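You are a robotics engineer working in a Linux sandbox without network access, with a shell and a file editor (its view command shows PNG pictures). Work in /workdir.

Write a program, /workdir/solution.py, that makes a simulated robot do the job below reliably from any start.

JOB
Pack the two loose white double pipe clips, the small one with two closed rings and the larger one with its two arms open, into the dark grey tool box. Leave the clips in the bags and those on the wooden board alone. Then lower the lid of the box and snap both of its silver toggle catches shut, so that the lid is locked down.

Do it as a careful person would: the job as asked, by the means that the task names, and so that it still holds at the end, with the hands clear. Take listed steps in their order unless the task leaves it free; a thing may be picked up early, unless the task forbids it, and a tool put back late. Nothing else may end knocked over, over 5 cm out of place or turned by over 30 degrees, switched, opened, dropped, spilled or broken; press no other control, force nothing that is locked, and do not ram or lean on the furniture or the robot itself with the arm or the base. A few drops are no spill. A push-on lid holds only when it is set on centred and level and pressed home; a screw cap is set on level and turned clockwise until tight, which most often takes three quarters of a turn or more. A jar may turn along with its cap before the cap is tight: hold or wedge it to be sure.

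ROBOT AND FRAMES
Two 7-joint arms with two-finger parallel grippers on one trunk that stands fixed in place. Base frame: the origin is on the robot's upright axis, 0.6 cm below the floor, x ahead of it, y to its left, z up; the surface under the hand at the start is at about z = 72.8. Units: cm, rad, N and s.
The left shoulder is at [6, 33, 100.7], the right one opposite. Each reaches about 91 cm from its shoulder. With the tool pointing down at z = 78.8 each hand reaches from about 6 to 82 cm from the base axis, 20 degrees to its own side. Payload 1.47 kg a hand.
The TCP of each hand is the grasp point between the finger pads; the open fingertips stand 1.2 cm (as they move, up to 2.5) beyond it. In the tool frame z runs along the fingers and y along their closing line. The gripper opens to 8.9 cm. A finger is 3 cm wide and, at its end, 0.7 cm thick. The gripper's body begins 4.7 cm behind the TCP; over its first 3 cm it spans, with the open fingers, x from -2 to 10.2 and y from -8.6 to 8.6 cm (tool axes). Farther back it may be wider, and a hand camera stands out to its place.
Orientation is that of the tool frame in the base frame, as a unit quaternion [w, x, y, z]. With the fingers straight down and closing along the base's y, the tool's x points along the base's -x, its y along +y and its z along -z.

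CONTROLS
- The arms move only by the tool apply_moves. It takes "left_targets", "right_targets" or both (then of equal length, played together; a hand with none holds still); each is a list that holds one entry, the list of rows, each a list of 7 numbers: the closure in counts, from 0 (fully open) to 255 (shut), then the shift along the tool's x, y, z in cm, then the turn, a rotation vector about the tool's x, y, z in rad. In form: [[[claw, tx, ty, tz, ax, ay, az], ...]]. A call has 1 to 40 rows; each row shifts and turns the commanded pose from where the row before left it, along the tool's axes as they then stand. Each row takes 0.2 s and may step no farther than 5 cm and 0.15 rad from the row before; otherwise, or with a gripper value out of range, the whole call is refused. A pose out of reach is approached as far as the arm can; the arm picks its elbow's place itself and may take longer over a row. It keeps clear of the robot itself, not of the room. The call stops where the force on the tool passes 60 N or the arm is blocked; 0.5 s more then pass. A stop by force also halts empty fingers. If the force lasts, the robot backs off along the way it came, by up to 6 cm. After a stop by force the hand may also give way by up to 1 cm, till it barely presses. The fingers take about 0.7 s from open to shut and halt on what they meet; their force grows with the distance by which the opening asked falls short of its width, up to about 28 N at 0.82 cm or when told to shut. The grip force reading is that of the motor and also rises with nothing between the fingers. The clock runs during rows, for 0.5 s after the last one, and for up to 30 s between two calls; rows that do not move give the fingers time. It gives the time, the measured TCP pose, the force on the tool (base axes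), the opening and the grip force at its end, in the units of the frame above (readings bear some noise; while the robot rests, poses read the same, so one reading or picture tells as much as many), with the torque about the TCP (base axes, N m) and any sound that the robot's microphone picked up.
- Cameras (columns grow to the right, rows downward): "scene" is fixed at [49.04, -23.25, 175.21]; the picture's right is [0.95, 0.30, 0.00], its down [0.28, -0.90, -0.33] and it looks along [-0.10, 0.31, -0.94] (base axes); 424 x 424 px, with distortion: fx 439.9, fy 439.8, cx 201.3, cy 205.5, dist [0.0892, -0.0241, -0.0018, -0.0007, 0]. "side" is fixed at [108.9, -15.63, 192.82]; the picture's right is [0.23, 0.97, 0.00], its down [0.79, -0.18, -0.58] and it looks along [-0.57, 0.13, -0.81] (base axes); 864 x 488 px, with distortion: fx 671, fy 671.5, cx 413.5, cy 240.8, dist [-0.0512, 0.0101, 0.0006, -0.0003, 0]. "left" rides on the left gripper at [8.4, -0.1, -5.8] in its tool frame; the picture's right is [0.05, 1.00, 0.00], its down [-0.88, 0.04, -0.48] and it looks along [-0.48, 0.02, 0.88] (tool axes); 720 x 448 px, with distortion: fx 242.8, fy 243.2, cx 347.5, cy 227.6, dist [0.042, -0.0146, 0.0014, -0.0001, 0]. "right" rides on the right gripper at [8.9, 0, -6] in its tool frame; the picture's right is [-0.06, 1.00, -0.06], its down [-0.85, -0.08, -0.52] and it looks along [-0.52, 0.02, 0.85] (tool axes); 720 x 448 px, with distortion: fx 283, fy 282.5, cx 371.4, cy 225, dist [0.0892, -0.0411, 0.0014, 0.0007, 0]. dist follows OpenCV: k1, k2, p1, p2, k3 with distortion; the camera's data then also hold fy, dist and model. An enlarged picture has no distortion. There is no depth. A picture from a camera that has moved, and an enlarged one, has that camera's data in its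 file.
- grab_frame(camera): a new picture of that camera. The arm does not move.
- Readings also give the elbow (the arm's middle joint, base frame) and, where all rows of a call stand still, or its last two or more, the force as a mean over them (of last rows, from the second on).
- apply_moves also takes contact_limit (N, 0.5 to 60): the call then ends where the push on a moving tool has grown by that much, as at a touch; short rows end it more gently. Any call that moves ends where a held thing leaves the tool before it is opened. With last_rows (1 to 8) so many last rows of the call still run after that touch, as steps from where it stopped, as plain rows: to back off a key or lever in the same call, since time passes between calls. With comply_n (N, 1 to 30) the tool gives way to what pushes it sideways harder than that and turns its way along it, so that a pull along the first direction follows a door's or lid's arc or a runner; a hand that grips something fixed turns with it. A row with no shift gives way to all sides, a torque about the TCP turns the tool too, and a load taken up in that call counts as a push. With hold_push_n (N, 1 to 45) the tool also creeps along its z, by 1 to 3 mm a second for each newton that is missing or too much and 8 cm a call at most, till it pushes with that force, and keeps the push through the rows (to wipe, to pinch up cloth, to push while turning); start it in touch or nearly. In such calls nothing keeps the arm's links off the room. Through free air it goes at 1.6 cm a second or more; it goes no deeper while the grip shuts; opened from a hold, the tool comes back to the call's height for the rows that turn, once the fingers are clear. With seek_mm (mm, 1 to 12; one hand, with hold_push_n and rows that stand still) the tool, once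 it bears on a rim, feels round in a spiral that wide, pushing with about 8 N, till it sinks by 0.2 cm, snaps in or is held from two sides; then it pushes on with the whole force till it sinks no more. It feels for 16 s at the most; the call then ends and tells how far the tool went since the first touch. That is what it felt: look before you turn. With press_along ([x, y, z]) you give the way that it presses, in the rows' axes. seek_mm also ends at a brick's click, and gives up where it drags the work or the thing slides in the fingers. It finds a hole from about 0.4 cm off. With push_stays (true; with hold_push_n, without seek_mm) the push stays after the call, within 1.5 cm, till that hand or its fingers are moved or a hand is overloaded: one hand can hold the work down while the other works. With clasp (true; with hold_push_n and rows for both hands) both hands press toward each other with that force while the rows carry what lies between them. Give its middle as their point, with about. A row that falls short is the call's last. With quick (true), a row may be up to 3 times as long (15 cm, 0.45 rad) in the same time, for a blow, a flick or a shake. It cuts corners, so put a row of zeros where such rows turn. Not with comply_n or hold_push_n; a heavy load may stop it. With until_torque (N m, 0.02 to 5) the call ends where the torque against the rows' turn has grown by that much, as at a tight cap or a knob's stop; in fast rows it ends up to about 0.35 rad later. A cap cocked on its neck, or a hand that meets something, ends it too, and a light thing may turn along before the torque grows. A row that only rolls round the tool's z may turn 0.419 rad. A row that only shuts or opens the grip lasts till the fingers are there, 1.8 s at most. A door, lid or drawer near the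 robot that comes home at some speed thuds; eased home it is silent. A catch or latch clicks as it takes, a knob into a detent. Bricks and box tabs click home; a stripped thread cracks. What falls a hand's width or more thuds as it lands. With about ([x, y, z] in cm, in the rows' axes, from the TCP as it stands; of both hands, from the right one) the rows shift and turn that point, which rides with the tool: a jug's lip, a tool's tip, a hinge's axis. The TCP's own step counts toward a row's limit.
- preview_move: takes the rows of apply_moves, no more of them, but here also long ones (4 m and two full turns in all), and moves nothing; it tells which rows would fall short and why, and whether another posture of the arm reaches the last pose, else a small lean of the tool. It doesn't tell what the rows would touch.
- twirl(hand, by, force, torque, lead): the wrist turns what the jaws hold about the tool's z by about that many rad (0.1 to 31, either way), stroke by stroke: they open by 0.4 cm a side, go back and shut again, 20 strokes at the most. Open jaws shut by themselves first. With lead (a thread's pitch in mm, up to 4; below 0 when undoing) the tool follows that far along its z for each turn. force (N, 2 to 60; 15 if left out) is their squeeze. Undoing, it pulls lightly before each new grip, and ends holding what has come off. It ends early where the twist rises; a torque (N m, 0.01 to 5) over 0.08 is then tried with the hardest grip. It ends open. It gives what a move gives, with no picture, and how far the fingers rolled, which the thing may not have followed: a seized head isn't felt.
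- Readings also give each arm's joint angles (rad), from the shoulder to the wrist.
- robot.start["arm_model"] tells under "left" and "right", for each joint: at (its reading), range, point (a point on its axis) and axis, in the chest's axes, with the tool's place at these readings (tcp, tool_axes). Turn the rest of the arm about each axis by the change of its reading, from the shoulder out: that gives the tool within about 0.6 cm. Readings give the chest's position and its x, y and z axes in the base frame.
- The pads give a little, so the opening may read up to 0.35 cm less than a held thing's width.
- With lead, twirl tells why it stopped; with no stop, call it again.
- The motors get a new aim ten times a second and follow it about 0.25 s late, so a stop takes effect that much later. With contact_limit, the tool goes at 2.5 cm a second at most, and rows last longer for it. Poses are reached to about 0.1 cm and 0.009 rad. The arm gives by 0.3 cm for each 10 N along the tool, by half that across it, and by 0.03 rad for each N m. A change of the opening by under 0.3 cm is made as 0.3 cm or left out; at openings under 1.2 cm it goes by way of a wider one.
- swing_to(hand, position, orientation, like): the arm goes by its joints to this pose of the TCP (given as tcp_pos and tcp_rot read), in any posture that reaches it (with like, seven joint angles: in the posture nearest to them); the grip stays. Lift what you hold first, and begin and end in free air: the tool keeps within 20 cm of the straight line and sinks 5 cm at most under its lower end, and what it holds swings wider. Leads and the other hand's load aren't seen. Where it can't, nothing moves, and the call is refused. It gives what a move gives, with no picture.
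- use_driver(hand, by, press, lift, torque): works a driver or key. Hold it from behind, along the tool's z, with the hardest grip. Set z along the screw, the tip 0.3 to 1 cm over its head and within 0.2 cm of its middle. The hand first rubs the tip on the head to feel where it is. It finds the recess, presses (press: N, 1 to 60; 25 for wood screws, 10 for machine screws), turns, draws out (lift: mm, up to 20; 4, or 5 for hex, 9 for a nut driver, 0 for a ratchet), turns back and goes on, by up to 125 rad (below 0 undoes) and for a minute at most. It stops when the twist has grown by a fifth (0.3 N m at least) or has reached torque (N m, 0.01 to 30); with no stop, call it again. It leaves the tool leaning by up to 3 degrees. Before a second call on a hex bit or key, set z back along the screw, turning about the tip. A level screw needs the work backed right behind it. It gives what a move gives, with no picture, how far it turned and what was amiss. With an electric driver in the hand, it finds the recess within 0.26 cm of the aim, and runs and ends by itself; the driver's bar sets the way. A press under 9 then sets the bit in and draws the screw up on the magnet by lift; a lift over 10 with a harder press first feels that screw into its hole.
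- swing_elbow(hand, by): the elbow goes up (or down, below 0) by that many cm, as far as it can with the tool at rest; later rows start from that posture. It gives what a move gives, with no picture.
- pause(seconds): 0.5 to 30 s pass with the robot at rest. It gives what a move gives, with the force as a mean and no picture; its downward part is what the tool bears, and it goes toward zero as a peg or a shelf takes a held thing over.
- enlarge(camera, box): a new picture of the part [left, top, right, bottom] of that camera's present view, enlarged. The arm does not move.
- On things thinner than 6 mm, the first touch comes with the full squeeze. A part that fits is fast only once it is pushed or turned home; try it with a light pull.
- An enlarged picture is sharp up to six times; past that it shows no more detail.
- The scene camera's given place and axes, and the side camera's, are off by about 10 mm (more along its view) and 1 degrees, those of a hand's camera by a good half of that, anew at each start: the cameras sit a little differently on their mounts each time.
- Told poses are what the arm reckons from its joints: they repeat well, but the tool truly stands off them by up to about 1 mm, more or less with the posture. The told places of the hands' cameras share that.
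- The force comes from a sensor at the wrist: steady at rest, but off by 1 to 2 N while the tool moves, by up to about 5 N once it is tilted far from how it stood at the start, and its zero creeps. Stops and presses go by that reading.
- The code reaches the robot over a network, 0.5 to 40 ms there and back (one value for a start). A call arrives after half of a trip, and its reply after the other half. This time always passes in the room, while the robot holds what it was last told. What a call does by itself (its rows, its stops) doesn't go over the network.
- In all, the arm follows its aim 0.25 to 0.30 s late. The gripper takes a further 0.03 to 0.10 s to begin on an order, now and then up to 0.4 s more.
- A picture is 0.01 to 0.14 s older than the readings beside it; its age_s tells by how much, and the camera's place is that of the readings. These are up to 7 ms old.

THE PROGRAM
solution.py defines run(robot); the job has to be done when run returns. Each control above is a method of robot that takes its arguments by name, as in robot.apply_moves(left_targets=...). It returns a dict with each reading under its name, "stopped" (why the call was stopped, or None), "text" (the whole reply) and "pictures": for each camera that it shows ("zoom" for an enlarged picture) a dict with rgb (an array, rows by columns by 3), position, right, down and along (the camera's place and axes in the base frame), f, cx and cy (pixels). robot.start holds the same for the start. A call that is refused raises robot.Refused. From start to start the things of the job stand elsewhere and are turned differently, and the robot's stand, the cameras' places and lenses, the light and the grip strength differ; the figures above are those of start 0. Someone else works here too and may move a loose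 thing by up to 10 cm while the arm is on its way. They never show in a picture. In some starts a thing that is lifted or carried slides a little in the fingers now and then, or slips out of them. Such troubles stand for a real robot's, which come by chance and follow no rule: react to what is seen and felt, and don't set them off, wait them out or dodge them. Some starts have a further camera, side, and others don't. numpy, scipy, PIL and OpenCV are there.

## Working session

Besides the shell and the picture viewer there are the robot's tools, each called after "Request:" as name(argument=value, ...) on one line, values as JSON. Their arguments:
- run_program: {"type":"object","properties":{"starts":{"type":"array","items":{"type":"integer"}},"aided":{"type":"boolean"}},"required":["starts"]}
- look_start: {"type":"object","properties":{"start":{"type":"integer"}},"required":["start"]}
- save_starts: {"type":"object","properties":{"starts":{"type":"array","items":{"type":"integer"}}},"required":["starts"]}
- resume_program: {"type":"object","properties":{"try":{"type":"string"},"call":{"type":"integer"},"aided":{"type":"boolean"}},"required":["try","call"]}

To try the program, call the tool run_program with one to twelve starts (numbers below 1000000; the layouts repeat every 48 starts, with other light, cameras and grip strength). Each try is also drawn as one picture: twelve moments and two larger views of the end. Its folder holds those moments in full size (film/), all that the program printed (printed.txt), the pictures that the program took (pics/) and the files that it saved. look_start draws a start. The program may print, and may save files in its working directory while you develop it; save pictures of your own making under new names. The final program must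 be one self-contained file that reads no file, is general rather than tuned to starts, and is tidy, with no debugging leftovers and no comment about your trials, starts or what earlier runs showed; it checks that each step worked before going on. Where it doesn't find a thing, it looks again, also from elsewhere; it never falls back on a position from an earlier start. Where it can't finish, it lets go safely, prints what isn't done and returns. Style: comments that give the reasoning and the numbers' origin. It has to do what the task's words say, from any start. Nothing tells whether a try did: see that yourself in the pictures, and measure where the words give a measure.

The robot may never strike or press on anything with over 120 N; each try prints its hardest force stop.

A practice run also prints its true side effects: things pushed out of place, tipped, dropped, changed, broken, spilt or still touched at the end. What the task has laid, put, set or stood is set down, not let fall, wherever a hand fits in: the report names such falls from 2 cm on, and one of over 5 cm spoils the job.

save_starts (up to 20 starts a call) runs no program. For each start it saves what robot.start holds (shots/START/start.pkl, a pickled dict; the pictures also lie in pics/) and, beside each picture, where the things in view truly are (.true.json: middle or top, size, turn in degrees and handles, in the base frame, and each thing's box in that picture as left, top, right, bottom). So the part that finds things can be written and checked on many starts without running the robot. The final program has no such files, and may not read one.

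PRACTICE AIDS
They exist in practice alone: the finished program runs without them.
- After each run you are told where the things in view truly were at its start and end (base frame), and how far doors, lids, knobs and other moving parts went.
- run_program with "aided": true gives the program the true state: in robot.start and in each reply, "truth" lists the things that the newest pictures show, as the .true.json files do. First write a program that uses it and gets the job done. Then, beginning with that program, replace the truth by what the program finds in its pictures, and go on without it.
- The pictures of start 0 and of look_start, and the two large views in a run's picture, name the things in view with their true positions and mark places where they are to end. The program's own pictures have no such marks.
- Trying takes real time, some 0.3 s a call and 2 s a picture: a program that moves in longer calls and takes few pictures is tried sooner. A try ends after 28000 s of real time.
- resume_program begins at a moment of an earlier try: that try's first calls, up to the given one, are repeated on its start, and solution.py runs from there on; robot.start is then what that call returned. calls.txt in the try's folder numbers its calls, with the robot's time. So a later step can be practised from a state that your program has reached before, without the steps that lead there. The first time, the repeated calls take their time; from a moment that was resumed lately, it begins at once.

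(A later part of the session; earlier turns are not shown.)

View /workdir/runs/044_start292802/film.png

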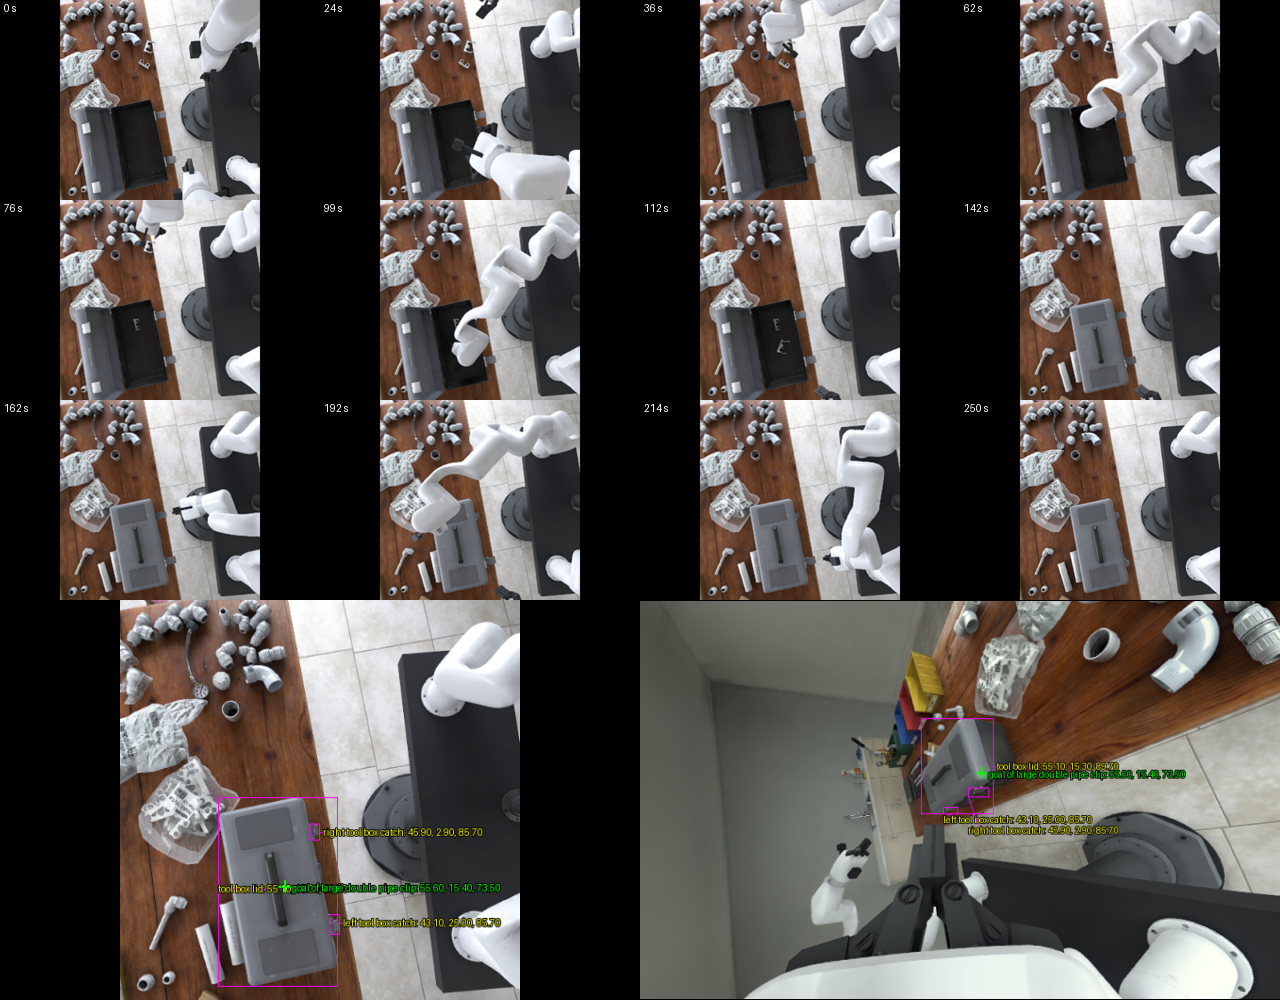

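Request:
run_program(starts=[302400,307201,312003,316804,321605,326406,331208,336009,340811,345612,350413,355215])

```text
start 302400: the program ran to its end; ended at 242 s after 156 calls; force stops 0; side effects: none; picture: runs/045_start302400/film.png
truly, at the start (base frame, cm): small double pipe clip middle [56.5, -10.6, 73.5], turned -84.0 degrees; tool box top [52.3, 15.1, 73.2], turned -83.0 degrees; large double pipe clip middle [42.8, -20.5, 73.5], turned 75.0 degrees; tool box lid middle [69.8, 17.3, 95.1], turned to 105.0 degrees (shut 0.0, open 105.0); left tool box catch middle [37.4, 24.6, 82.6], turned to 80.0 degrees (shut 0.0, open 80.0); right tool box catch middle [40.3, 2.1, 82.6], turned to 80.0 degrees (shut 0.0, open 80.0)
truly, at the end (base frame, cm): small double pipe clip middle [49.7, 11.8, 73.9], turned -53.0 degrees; tool box top [51.8, 14.7, 73.2], turned -82.0 degrees; large double pipe clip middle [53.7, 2.6, 73.9], turned 68.0 degrees; tool box lid middle [51.4, 14.6, 89.5], turned to -0.0 degrees (shut 0.0, open 105.0); left tool box catch middle [39.0, 24.4, 85.4], turned to 0.0 degrees (shut 0.0, open 80.0); right tool box catch middle [42.2, 1.9, 85.4], turned to 0.0 degrees (shut 0.0, open 80.0)
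truly, parts that move: tool box lid turns from 0 (shut) to 105 (open) degrees: 105 at the start, -0 to 105 on the way, -0 at the end; left tool box catch turns from 0 (shut) to 80 (open) degrees: 80 at the start, 0 to 80 on the way, 0 at the end; right tool box catch turns from 0 (shut) to 80 (open) degrees: 80 at the start, 0 to 80 on the way, 0 at the end; large loose clip right lid turns from 0 (shut) to 150 (open) degrees: 70 at the start, 70 to 70 on the way, 70 at the end; large clip jaw turns from -5 (shut) to 20 (open) degrees: -5 at the start, -5 to -5 on the way, -5 at the end; large loose clip left lid turns from 0 (shut) to 150 (open) degrees: 97 at the start, 97 to 97 on the way, 97 at the end; small push-fit elbow collet slides from 0 (shut) to 1 (open) mm: -0 at the start, -0 to -0 on the way, -0 at the end; small clip jaw turns from -5 (shut) to 20 (open) degrees: -5 at the start, -5 to -5 on the way, -5 at the end
Both clips are in the box, the lid is down and both catches have clicked shut.

start 307201: the program ran to its end; ended at 293 s after 184 calls; force stops 0; side effects: none; picture: runs/045_start307201/film.png
truly, at the start (base frame, cm): small double pipe clip middle [58.1, -25.4, 80.4], turned -50.0 degrees; tool box top [55.1, 15.7, 80.0], turned -88.0 degrees; large double pipe clip middle [53.2, -12.4, 80.4], turned -107.0 degrees; tool box lid middle [74.6, 16.4, 103.6], turned to 105.0 degrees (shut 0.0, open 105.0); left tool box catch middle [39.6, 28.0, 89.7], turned to 80.0 degrees (shut 0.0, open 80.0); right tool box catch middle [40.5, 2.5, 89.7], turned to 80.0 degrees (shut 0.0, open 80.0)
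truly, at the end (base frame, cm): small double pipe clip middle [56.3, 5.3, 80.8], turned 33.0 degrees; tool box top [55.6, 16.8, 80.0], turned -88.0 degrees; large double pipe clip middle [52.5, 17.1, 80.9], turned -58.0 degrees; tool box lid middle [55.1, 16.8, 96.8], turned to -0.0 degrees (shut 0.0, open 105.0); left tool box catch middle [42.5, 29.3, 92.7], turned to 0.0 degrees (shut 0.0, open 80.0); right tool box catch middle [43.2, 3.7, 92.7], turned to 0.0 degrees (shut 0.0, open 80.0)
truly, parts that move: tool box lid turns from 0 (shut) to 105 (open) degrees: 105 at the start, -0 to 105 on the way, -0 at the end; left tool box catch turns from 0 (shut) to 80 (open) degrees: 80 at the start, 0 to 80 on the way, 0 at the end; right tool box catch turns from 0 (shut) to 80 (open) degrees: 80 at the start, 0 to 80 on the way, 0 at the end; small clip jaw turns from -5 (shut) to 20 (open) degrees: -5 at the start, -5 to -5 on the way, -5 at the end; small loose clip left lid turns from 0 (shut) to 150 (open) degrees: -0 at the start, -0 to -0 on the way, -0 at the end; small loose clip right lid turns from 0 (shut) to 150 (open) degrees: -0 at the start, -0 to -0 on the way, -0 at the end; small clip jaw turns from -5 (shut) to 20 (open) degrees: -5 at the start, -5 to -5 on the way, -5 at the end; large loose clip right lid turns from 0 (shut) to 150 (open) degrees: 70 at the start, 70 to 70 on the way, 70 at the end
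Both clips are in the box, the lid is down and both catches have clicked shut.

start 312003: the program ran to its end; ended at 235 s after 143 calls; force stops 0; side effects: none; picture: runs/045_start312003/film.png
truly, at the start (base frame, cm): small double pipe clip middle [52.4, -25.4, 79.1], turned 15.0 degrees; tool box top [46.7, 5.4, 78.8], turned -86.0 degrees; large double pipe clip middle [50.7, -32.8, 79.2], turned 75.0 degrees; tool box lid middle [65.4, 6.7, 101.2], turned to 105.0 degrees (shut 0.0, open 105.0); left tool box catch middle [31.3, 16.7, 87.7], turned to 80.0 degrees (shut 0.0, open 80.0); right tool box catch middle [33.1, -8.1, 87.7], turned to 80.0 degrees (shut 0.0, open 80.0)
truly, at the end (base frame, cm): small double pipe clip middle [45.4, -8.9, 79.5], turned 64.0 degrees; tool box top [46.8, 5.2, 78.8], turned -85.0 degrees; large double pipe clip middle [44.4, 2.5, 79.6], turned 65.0 degrees; tool box lid middle [46.3, 5.2, 94.3], turned to -0.0 degrees (shut 0.0, open 105.0); left tool box catch middle [33.4, 16.6, 90.4], turned to 0.0 degrees (shut 0.0, open 80.0); right tool box catch middle [35.4, -8.2, 90.4], turned to 0.0 degrees (shut 0.0, open 80.0)
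truly, parts that move: tool box lid turns from 0 (shut) to 105 (open) degrees: 105 at the start, -0 to 105 on the way, -0 at the end; left tool box catch turns from 0 (shut) to 80 (open) degrees: 80 at the start, 0 to 80 on the way, 0 at the end; right tool box catch turns from 0 (shut) to 80 (open) degrees: 80 at the start, 0 to 80 on the way, 0 at the end; small clip jaw turns from -5 (shut) to 20 (open) degrees: -5 at the start, -5 to -5 on the way, -5 at the end; large loose clip right lid turns from 0 (shut) to 150 (open) degrees: 70 at the start, 70 to 70 on the way, 70 at the end; small loose clip left lid turns from 0 (shut) to 150 (open) degrees: -0 at the start, -0 to -0 on the way, -0 at the end; large clip jaw turns from -5 (shut) to 20 (open) degrees: -5 at the start, -5 to -5 on the way, -5 at the end; large clip jaw turns from -5 (shut) to 20 (open) degrees: -5 at the start, -5 to -5 on the way, -5 at the end
Both clips are in the box, the lid is down and both catches have clicked shut.

start 316804: the program ran to its end; ended at 260 s after 151 calls; force stops 0; side effects: none; picture: runs/045_start316804/film.png
truly, at the start (base frame, cm): small double pipe clip middle [38.3, -43.0, 79.9], turned -144.0 degrees; tool box top [48.6, 12.6, 79.5], turned -95.0 degrees; large double pipe clip middle [43.6, -21.8, 79.9], turned 167.0 degrees; tool box lid middle [66.5, 11.0, 101.4], turned to 105.0 degrees (shut 0.0, open 105.0); left tool box catch middle [35.9, 25.4, 88.6], turned to 80.0 degrees (shut 0.0, open 80.0); right tool box catch middle [33.8, 2.1, 88.6], turned to 80.0 degrees (shut 0.0, open 80.0); tool box middle [48.6, 12.6, 85.1], turned -95.0 degrees
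truly, at the end (base frame, cm): small double pipe clip middle [47.8, 2.5, 80.3], turned 56.0 degrees; tool box top [48.4, 12.7, 79.5], turned -95.0 degrees; large double pipe clip middle [48.4, 12.9, 80.3], turned 115.0 degrees; tool box lid middle [47.9, 12.7, 95.3], turned to -0.0 degrees (shut 0.0, open 105.0); left tool box catch middle [37.8, 25.4, 91.4], turned to 0.0 degrees (shut 0.0, open 80.0); right tool box catch middle [35.7, 2.1, 91.4], turned to 0.0 degrees (shut 0.0, open 80.0)
truly, parts that move: tool box lid turns from 0 (shut) to 105 (open) degrees: 105 at the start, -0 to 105 on the way, -0 at the end; left tool box catch turns from 0 (shut) to 80 (open) degrees: 80 at the start, -0 to 80 on the way, 0 at the end; right tool box catch turns from 0 (shut) to 80 (open) degrees: 80 at the start, -0 to 80 on the way, 0 at the end; small clip jaw turns from -5 (shut) to 20 (open) degrees: -5 at the start, -5 to -5 on the way, -5 at the end; small loose clip left lid turns from 0 (shut) to 150 (open) degrees: -0 at the start, -0 to -0 on the way, -0 at the end; large loose clip right lid turns from 0 (shut) to 150 (open) degrees: 70 at the start, 70 to 70 on the way, 70 at the end; large loose clip left lid turns from 0 (shut) to 150 (open) degrees: 97 at the start, 97 to 97 on the way, 97 at the end; large clip jaw turns from -5 (shut) to 20 (open) degrees: -5 at the start, -5 to -5 on the way, -5 at the end
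Both clips are in the box, the lid is down and both catches have clicked shut.

start 321605: the program ran to its end; ended at 232 s after 159 calls; force stops 0; side effects: none; picture: runs/045_start321605/film.png
truly, at the start (base frame, cm): small double pipe clip middle [60.2, -30.2, 71.8], turned -173.0 degrees; tool box top [51.9, 18.4, 71.6], turned -93.0 degrees; large double pipe clip middle [51.6, -30.3, 71.9], turned 106.0 degrees; tool box lid middle [67.9, 17.7, 92.1], turned to 105.0 degrees (shut 0.0, open 105.0); left tool box catch middle [40.0, 29.0, 80.9], turned to 80.0 degrees (shut 0.0, open 80.0); right tool box catch middle [39.1, 8.9, 80.9], turned to 80.0 degrees (shut 0.0, open 80.0)
truly, at the end (base frame, cm): small double pipe clip middle [50.4, 10.5, 72.2], turned -121.0 degrees; tool box top [51.1, 18.5, 71.6], turned -93.0 degrees; large double pipe clip middle [51.2, 20.8, 72.3], turned 117.0 degrees; tool box lid middle [50.7, 18.5, 87.6], turned to -0.0 degrees (shut 0.0, open 105.0); left tool box catch middle [41.6, 29.1, 83.6], turned to 0.0 degrees (shut 0.0, open 80.0); right tool box catch middle [40.5, 9.0, 83.6], turned to 0.0 degrees (shut 0.0, open 80.0)
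truly, parts that move: tool box lid turns from 0 (shut) to 105 (open) degrees: 105 at the start, -0 to 105 on the way, -0 at the end; left tool box catch turns from 0 (shut) to 80 (open) degrees: 80 at the start, 0 to 80 on the way, 0 at the end; right tool box catch turns from 0 (shut) to 80 (open) degrees: 80 at the start, 0 to 80 on the way, 0 at the end; large clip jaw turns from -5 (shut) to 20 (open) degrees: -5 at the start, -5 to -5 on the way, -5 at the end; large loose clip left lid turns from 0 (shut) to 150 (open) degrees: 97 at the start, 97 to 97 on the way, 97 at the end; small loose clip right lid turns from 0 (shut) to 150 (open) degrees: -0 at the start, -0 to -0 on the way, -0 at the end; large loose clip right lid turns from 0 (shut) to 150 (open) degrees: 70 at the start, 70 to 70 on the way, 70 at the end; small loose clip left lid turns from 0 (shut) to 150 (open) degrees: -0 at the start, -0 to -0 on the way, -0 at the end
Both clips are in the box, the lid is down and both catches have clicked shut.

start 326406: the program ran to its end; ended at 227 s after 141 calls; force stops 0; side effects: none; picture: runs/045_start326406/film.png
truly, at the start (base frame, cm): small double pipe clip middle [50.1, -16.3, 71.9], turned 134.0 degrees; tool box top [58.8, 11.1, 71.6], turned -75.0 degrees; large double pipe clip middle [60.2, -14.0, 72.0], turned -91.0 degrees; tool box lid middle [74.3, 15.3, 91.5], turned to 105.0 degrees (shut 0.0, open 105.0); left tool box catch middle [44.3, 17.8, 80.3], turned to 80.0 degrees (shut 0.0, open 80.0); right tool box catch middle [49.7, -2.0, 80.3], turned to 80.0 degrees (shut 0.0, open 80.0)
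truly, at the end (base frame, cm): small double pipe clip middle [61.0, 5.1, 72.3], turned 105.0 degrees; tool box top [59.0, 11.3, 71.6], turned -76.0 degrees; large double pipe clip middle [58.0, 15.5, 72.3], turned -76.0 degrees; tool box lid middle [58.6, 11.2, 86.5], turned to -0.0 degrees (shut 0.0, open 105.0); left tool box catch middle [46.5, 18.7, 82.8], turned to 0.0 degrees (shut 0.0, open 80.0); right tool box catch middle [51.6, -1.2, 82.8], turned to 0.0 degrees (shut 0.0, open 80.0)
truly, parts that move: tool box lid turns from 0 (shut) to 105 (open) degrees: 105 at the start, -0 to 105 on the way, -0 at the end; left tool box catch turns from 0 (shut) to 80 (open) degrees: 80 at the start, -0 to 80 on the way, 0 at the end; right tool box catch turns from 0 (shut) to 80 (open) degrees: 80 at the start, 0 to 80 on the way, 0 at the end; small loose clip right lid turns from 0 (shut) to 150 (open) degrees: -0 at the start, -0 to -0 on the way, -0 at the end; small clip jaw turns from -5 (shut) to 20 (open) degrees: -5 at the start, -5 to -5 on the way, -5 at the end; small loose clip left lid turns from 0 (shut) to 150 (open) degrees: -0 at the start, -0 to -0 on the way, -0 at the end; small clip jaw turns from -5 (shut) to 20 (open) degrees: -5 at the start, -5 to -5 on the way, -5 at the end; large clip jaw turns from -5 (shut) to 20 (open) degrees: -5 at the start, -5 to -5 on the way, -5 at the end
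Both clips are in the box, the lid is down and both catches have clicked shut.

start 331208: the program ran to its end; ended at 248 s after 162 calls; force stops 0; side effects: none; picture: runs/045_start331208/film.png
truly, at the start (base frame, cm): small double pipe clip middle [53.0, -19.8, 81.0], turned 68.0 degrees; tool box top [59.4, 19.8, 80.6], turned -79.0 degrees; large double pipe clip middle [60.1, -8.8, 81.1], turned 15.0 degrees; tool box lid middle [77.3, 23.1, 103.3], turned to 105.0 degrees (shut 0.0, open 105.0); left tool box catch middle [43.5, 28.7, 90.4], turned to 80.0 degrees (shut 0.0, open 80.0); right tool box catch middle [47.8, 5.7, 90.4], turned to 80.0 degrees (shut 0.0, open 80.0)
truly, at the end (base frame, cm): small double pipe clip middle [64.1, 10.3, 81.4], turned 70.0 degrees; tool box top [59.5, 19.7, 80.6], turned -79.0 degrees; large double pipe clip middle [59.4, 19.6, 81.5], turned -50.0 degrees; tool box lid middle [59.0, 19.6, 97.5], turned to -0.0 degrees (shut 0.0, open 105.0); left tool box catch middle [45.8, 29.0, 93.3], turned to 0.0 degrees (shut 0.0, open 80.0); right tool box catch middle [50.2, 6.0, 93.3], turned to 0.0 degrees (shut 0.0, open 80.0)
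truly, parts that move: tool box lid turns from 0 (shut) to 105 (open) degrees: 105 at the start, -0 to 105 on the way, -0 at the end; left tool box catch turns from 0 (shut) to 80 (open) degrees: 80 at the start, 0 to 80 on the way, 0 at the end; right tool box catch turns from 0 (shut) to 80 (open) degrees: 80 at the start, 0 to 80 on the way, 0 at the end; large loose clip left lid turns from 0 (shut) to 150 (open) degrees: 97 at the start, 97 to 97 on the way, 97 at the end; small loose clip left lid turns from 0 (shut) to 150 (open) degrees: -0 at the start, -0 to -0 on the way, -0 at the end; small clip jaw turns from -5 (shut) to 20 (open) degrees: -5 at the start, -5 to -5 on the way, -5 at the end; small loose clip right lid turns from 0 (shut) to 150 (open) degrees: -0 at the start, -0 to -0 on the way, -0 at the end; small clip jaw turns from -5 (shut) to 20 (open) degrees: -5 at the start, -5 to -5 on the way, -5 at the end
Both clips are in the box, the lid is down and both catches have clicked shut.

start 336009: the program ran to its end; ended at 240 s after 141 calls; force stops 0; side effects: none; picture: runs/045_start336009/film.png
truly, at the start (base frame, cm): small double pipe clip middle [50.1, -42.0, 73.0], turned 78.0 degrees; tool box top [58.5, 0.4, 72.7], turned -96.0 degrees; large double pipe clip middle [44.8, -30.6, 73.1], turned 25.0 degrees; tool box lid middle [74.0, -1.2, 92.5], turned to 105.0 degrees (shut 0.0, open 105.0); left tool box catch middle [47.5, 11.5, 81.6], turned to 80.0 degrees (shut 0.0, open 80.0); right tool box catch middle [45.5, -8.2, 81.6], turned to 80.0 degrees (shut 0.0, open 80.0)
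truly, at the end (base frame, cm): small double pipe clip middle [57.2, -7.8, 73.4], turned -97.0 degrees; tool box top [58.4, 0.4, 72.7], turned -96.0 degrees; large double pipe clip middle [58.7, 2.3, 73.5], turned 54.0 degrees; tool box lid middle [58.0, 0.4, 87.9], turned to -0.0 degrees (shut 0.0, open 105.0); left tool box catch middle [49.6, 11.2, 84.1], turned to 0.0 degrees (shut 0.0, open 80.0); right tool box catch middle [47.5, -8.5, 84.1], turned to 0.0 degrees (shut 0.0, open 80.0)
truly, parts that move: tool box lid turns from 0 (shut) to 105 (open) degrees: 105 at the start, -0 to 105 on the way, -0 at the end; left tool box catch turns from 0 (shut) to 80 (open) degrees: 80 at the start, -0 to 80 on the way, 0 at the end; right tool box catch turns from 0 (shut) to 80 (open) degrees: 80 at the start, 0 to 80 on the way, 0 at the end; small loose clip right lid turns from 0 (shut) to 150 (open) degrees: -0 at the start, -0 to -0 on the way, -0 at the end; small loose clip left lid turns from 0 (shut) to 150 (open) degrees: -0 at the start, -0 to -0 on the way, -0 at the end; large clip jaw turns from -5 (shut) to 20 (open) degrees: -5 at the start, -5 to -5 on the way, -5 at the end; large loose clip left lid turns from 0 (shut) to 150 (open) degrees: 97 at the start, 97 to 97 on the way, 97 at the end; large loose clip right lid turns from 0 (shut) to 150 (open) degrees: 70 at the start, 70 to 70 on the way, 70 at the end
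Both clips are in the box, the lid is down and both catches have clicked shut.

start 340811: the program ran to its end; ended at 249 s after 150 calls; force stops 0; side effects: none; picture: runs/045_start340811/film.png
truly, at the start (base frame, cm): small double pipe clip middle [55.9, -24.8, 81.2], turned -174.0 degrees; tool box top [55.4, 15.0, 80.9], turned -87.0 degrees; large double pipe clip middle [46.5, -26.6, 81.3], turned 89.0 degrees; tool box lid middle [73.9, 16.1, 103.9], turned to 105.0 degrees (shut 0.0, open 105.0); left tool box catch middle [40.6, 26.0, 90.9], turned to 80.0 degrees (shut 0.0, open 80.0); right tool box catch middle [41.9, 2.4, 90.9], turned to 80.0 degrees (shut 0.0, open 80.0)
truly, at the end (base frame, cm): small double pipe clip middle [55.9, 4.8, 81.6], turned -115.0 degrees; tool box top [55.5, 14.8, 80.9], turned -86.0 degrees; large double pipe clip middle [53.3, 14.7, 81.7], turned 34.0 degrees; tool box lid middle [55.1, 14.8, 98.2], turned to -0.0 degrees (shut 0.0, open 105.0); left tool box catch middle [43.0, 25.8, 93.9], turned to 0.0 degrees (shut 0.0, open 80.0); right tool box catch middle [44.6, 2.2, 93.9], turned to 0.0 degrees (shut 0.0, open 80.0)
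truly, parts that move: tool box lid turns from 0 (shut) to 105 (open) degrees: 105 at the start, -0 to 105 on the way, -0 at the end; left tool box catch turns from 0 (shut) to 80 (open) degrees: 80 at the start, 0 to 80 on the way, 0 at the end; right tool box catch turns from 0 (shut) to 80 (open) degrees: 80 at the start, 0 to 80 on the way, 0 at the end; small clip jaw turns from -5 (shut) to 20 (open) degrees: -5 at the start, -5 to -5 on the way, -5 at the end; large clip jaw turns from -5 (shut) to 20 (open) degrees: -5 at the start, -5 to -5 on the way, -5 at the end; large clip jaw turns from -5 (shut) to 20 (open) degrees: -5 at the start, -5 to -5 on the way, -5 at the end; small loose clip right lid turns from 0 (shut) to 150 (open) degrees: -0 at the start, -0 to -0 on the way, -0 at the end; large loose clip right lid turns from 0 (shut) to 150 (open) degrees: 70 at the start, 70 to 70 on the way, 70 at the end
Both clips are in the box, the lid is down and both catches have clicked shut.

start 345612: the program ran to its end; ended at 243 s after 151 calls; force stops 0; side effects: none; picture: runs/045_start345612/film.png
truly, at the start (base frame, cm): small double pipe clip middle [43.1, -30.7, 81.8], turned -103.0 degrees; tool box top [58.3, 12.0, 81.5], turned -93.0 degrees; large double pipe clip middle [42.3, -19.0, 81.9], turned 143.0 degrees; tool box lid middle [77.6, 11.2, 104.7], turned to 105.0 degrees (shut 0.0, open 105.0); left tool box catch middle [44.0, 25.4, 90.9], turned to 80.0 degrees (shut 0.0, open 80.0); right tool box catch middle [42.9, 0.0, 90.9], turned to 80.0 degrees (shut 0.0, open 80.0)
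truly, at the end (base frame, cm): small double pipe clip middle [57.5, 0.6, 82.3], turned -30.0 degrees; tool box top [58.0, 12.2, 81.5], turned -92.0 degrees; large double pipe clip middle [55.7, 12.6, 82.3], turned 27.0 degrees; tool box lid middle [57.4, 12.2, 97.8], turned to -0.0 degrees (shut 0.0, open 105.0); left tool box catch middle [45.8, 25.4, 93.8], turned to 0.0 degrees (shut 0.0, open 80.0); right tool box catch middle [44.7, 0.0, 93.8], turned to 0.0 degrees (shut 0.0, open 80.0)
truly, parts that move: tool box lid turns from 0 (shut) to 105 (open) degrees: 105 at the start, -0 to 105 on the way, -0 at the end; left tool box catch turns from 0 (shut) to 80 (open) degrees: 80 at the start, 0 to 80 on the way, 0 at the end; right tool box catch turns from 0 (shut) to 80 (open) degrees: 80 at the start, -0 to 80 on the way, 0 at the end; small clip jaw turns from -5 (shut) to 20 (open) degrees: -5 at the start, -5 to -5 on the way, -5 at the end; small loose clip right lid turns from 0 (shut) to 150 (open) degrees: -0 at the start, -0 to -0 on the way, -0 at the end; small clip jaw turns from -5 (shut) to 20 (open) degrees: -5 at the start, -5 to -5 on the way, -5 at the end; small loose clip left lid turns from 0 (shut) to 150 (open) degrees: -0 at the start, -0 to -0 on the way, -0 at the end; large loose clip left lid turns from 0 (shut) to 150 (open) degrees: 97 at the start, 97 to 97 on the way, 97 at the end
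Both clips are in the box, the lid is down and both catches have clicked shut.

start 350413: the program ran to its end; ended at 247 s after 144 calls; force stops 0; side effects: none; picture: runs/045_start350413/film.png
truly, at the start (base frame, cm): small double pipe clip middle [58.1, -23.1, 78.4], turned 88.0 degrees; tool box top [57.8, 6.4, 78.1], turned -93.0 degrees; large double pipe clip middle [55.2, -30.9, 78.5], turned -164.0 degrees; tool box lid middle [74.7, 5.5, 99.1], turned to 105.0 degrees (shut 0.0, open 105.0); left tool box catch middle [45.4, 17.8, 87.3], turned to 80.0 degrees (shut 0.0, open 80.0); right tool box catch middle [44.4, -3.7, 87.3], turned to 80.0 degrees (shut 0.0, open 80.0)
truly, at the end (base frame, cm): small double pipe clip middle [57.3, -2.6, 78.8], turned -124.0 degrees; tool box top [58.0, 6.5, 78.1], turned -93.0 degrees; large double pipe clip middle [58.1, 8.7, 78.9], turned -63.0 degrees; tool box lid middle [57.6, 6.5, 93.9], turned to -0.0 degrees (shut 0.0, open 105.0); left tool box catch middle [47.7, 17.7, 90.0], turned to 0.0 degrees (shut 0.0, open 80.0); right tool box catch middle [46.8, -3.8, 90.0], turned to 0.0 degrees (shut 0.0, open 80.0)
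truly, parts that move: tool box lid turns from 0 (shut) to 105 (open) degrees: 105 at the start, -0 to 105 on the way, -0 at the end; left tool box catch turns from 0 (shut) to 80 (open) degrees: 80 at the start, 0 to 80 on the way, 0 at the end; right tool box catch turns from 0 (shut) to 80 (open) degrees: 80 at the start, 0 to 80 on the way, 0 at the end; small loose clip right lid turns from 0 (shut) to 150 (open) degrees: -0 at the start, -0 to -0 on the way, -0 at the end; small clip jaw turns from -5 (shut) to 20 (open) degrees: -5 at the start, -5 to -5 on the way, -5 at the end; large loose clip right lid turns from 0 (shut) to 150 (open) degrees: 70 at the start, 70 to 70 on the way, 70 at the end; large clip jaw turns from -5 (shut) to 20 (open) degrees: -5 at the start, -5 to -4.8 on the way, -4.8 at the end; large clip jaw turns from -5 (shut) to 20 (open) degrees: -5 at the start, -5 to -5 on the way, -5 at the end
Both clips are in the box, the lid is down and both catches have clicked shut.

start 355215: the program ran to its end; ended at 252 s after 144 calls; force stops 0; side effects: none; picture: runs/045_start355215/film.png
truly, at the start (base frame, cm): small double pipe clip middle [60.0, -31.6, 73.8], turned -147.0 degrees; tool box top [51.0, -1.3, 73.5], turned -91.0 degrees; large double pipe clip middle [45.5, -33.3, 73.9], turned -101.0 degrees; tool box lid middle [67.1, -1.6, 94.0], turned to 105.0 degrees (shut 0.0, open 105.0); left tool box catch middle [38.8, 9.0, 82.7], turned to 80.0 degrees (shut 0.0, open 80.0); right tool box catch middle [38.5, -11.3, 82.7], turned to 80.0 degrees (shut 0.0, open 80.0)
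truly, at the end (base frame, cm): small double pipe clip middle [50.2, -7.7, 74.2], turned -58.0 degrees; tool box top [50.7, -1.3, 73.5], turned -90.0 degrees; large double pipe clip middle [50.4, 3.1, 74.3], turned -60.0 degrees; tool box lid middle [50.3, -1.3, 89.3], turned to -0.0 degrees (shut 0.0, open 105.0); left tool box catch middle [40.5, 8.8, 85.4], turned to 0.0 degrees (shut 0.0, open 80.0); right tool box catch middle [40.6, -11.5, 85.4], turned to 0.0 degrees (shut 0.0, open 80.0)
truly, parts that move: tool box lid turns from 0 (shut) to 105 (open) degrees: 105 at the start, -0 to 105 on the way, -0 at the end; left tool box catch turns from 0 (shut) to 80 (open) degrees: 80 at the start, 0 to 80 on the way, 0 at the end; right tool box catch turns from 0 (shut) to 80 (open) degrees: 80 at the start, -0 to 80 on the way, 0 at the end; large loose clip left lid turns from 0 (shut) to 150 (open) degrees: 97 at the start, 97 to 97 on the way, 97 at the end; small loose clip right lid turns from 0 (shut) to 150 (open) degrees: -0 at the start, -0 to -0 on the way, -0 at the end; large clip jaw turns from -5 (shut) to 20 (open) degrees: -5 at the start, -5 to -4 on the way, -5 at the end; large loose clip right lid turns from 0 (shut) to 150 (open) degrees: 70 at the start, 70 to 70 on the way, 70 at the end; small loose clip left lid turns from 0 (shut) to 150 (open) degrees: -0 at the start, -0 to -0 on the way, -0 at the end
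Both clips are in the box, the lid is down and both catches have clicked shut.
```

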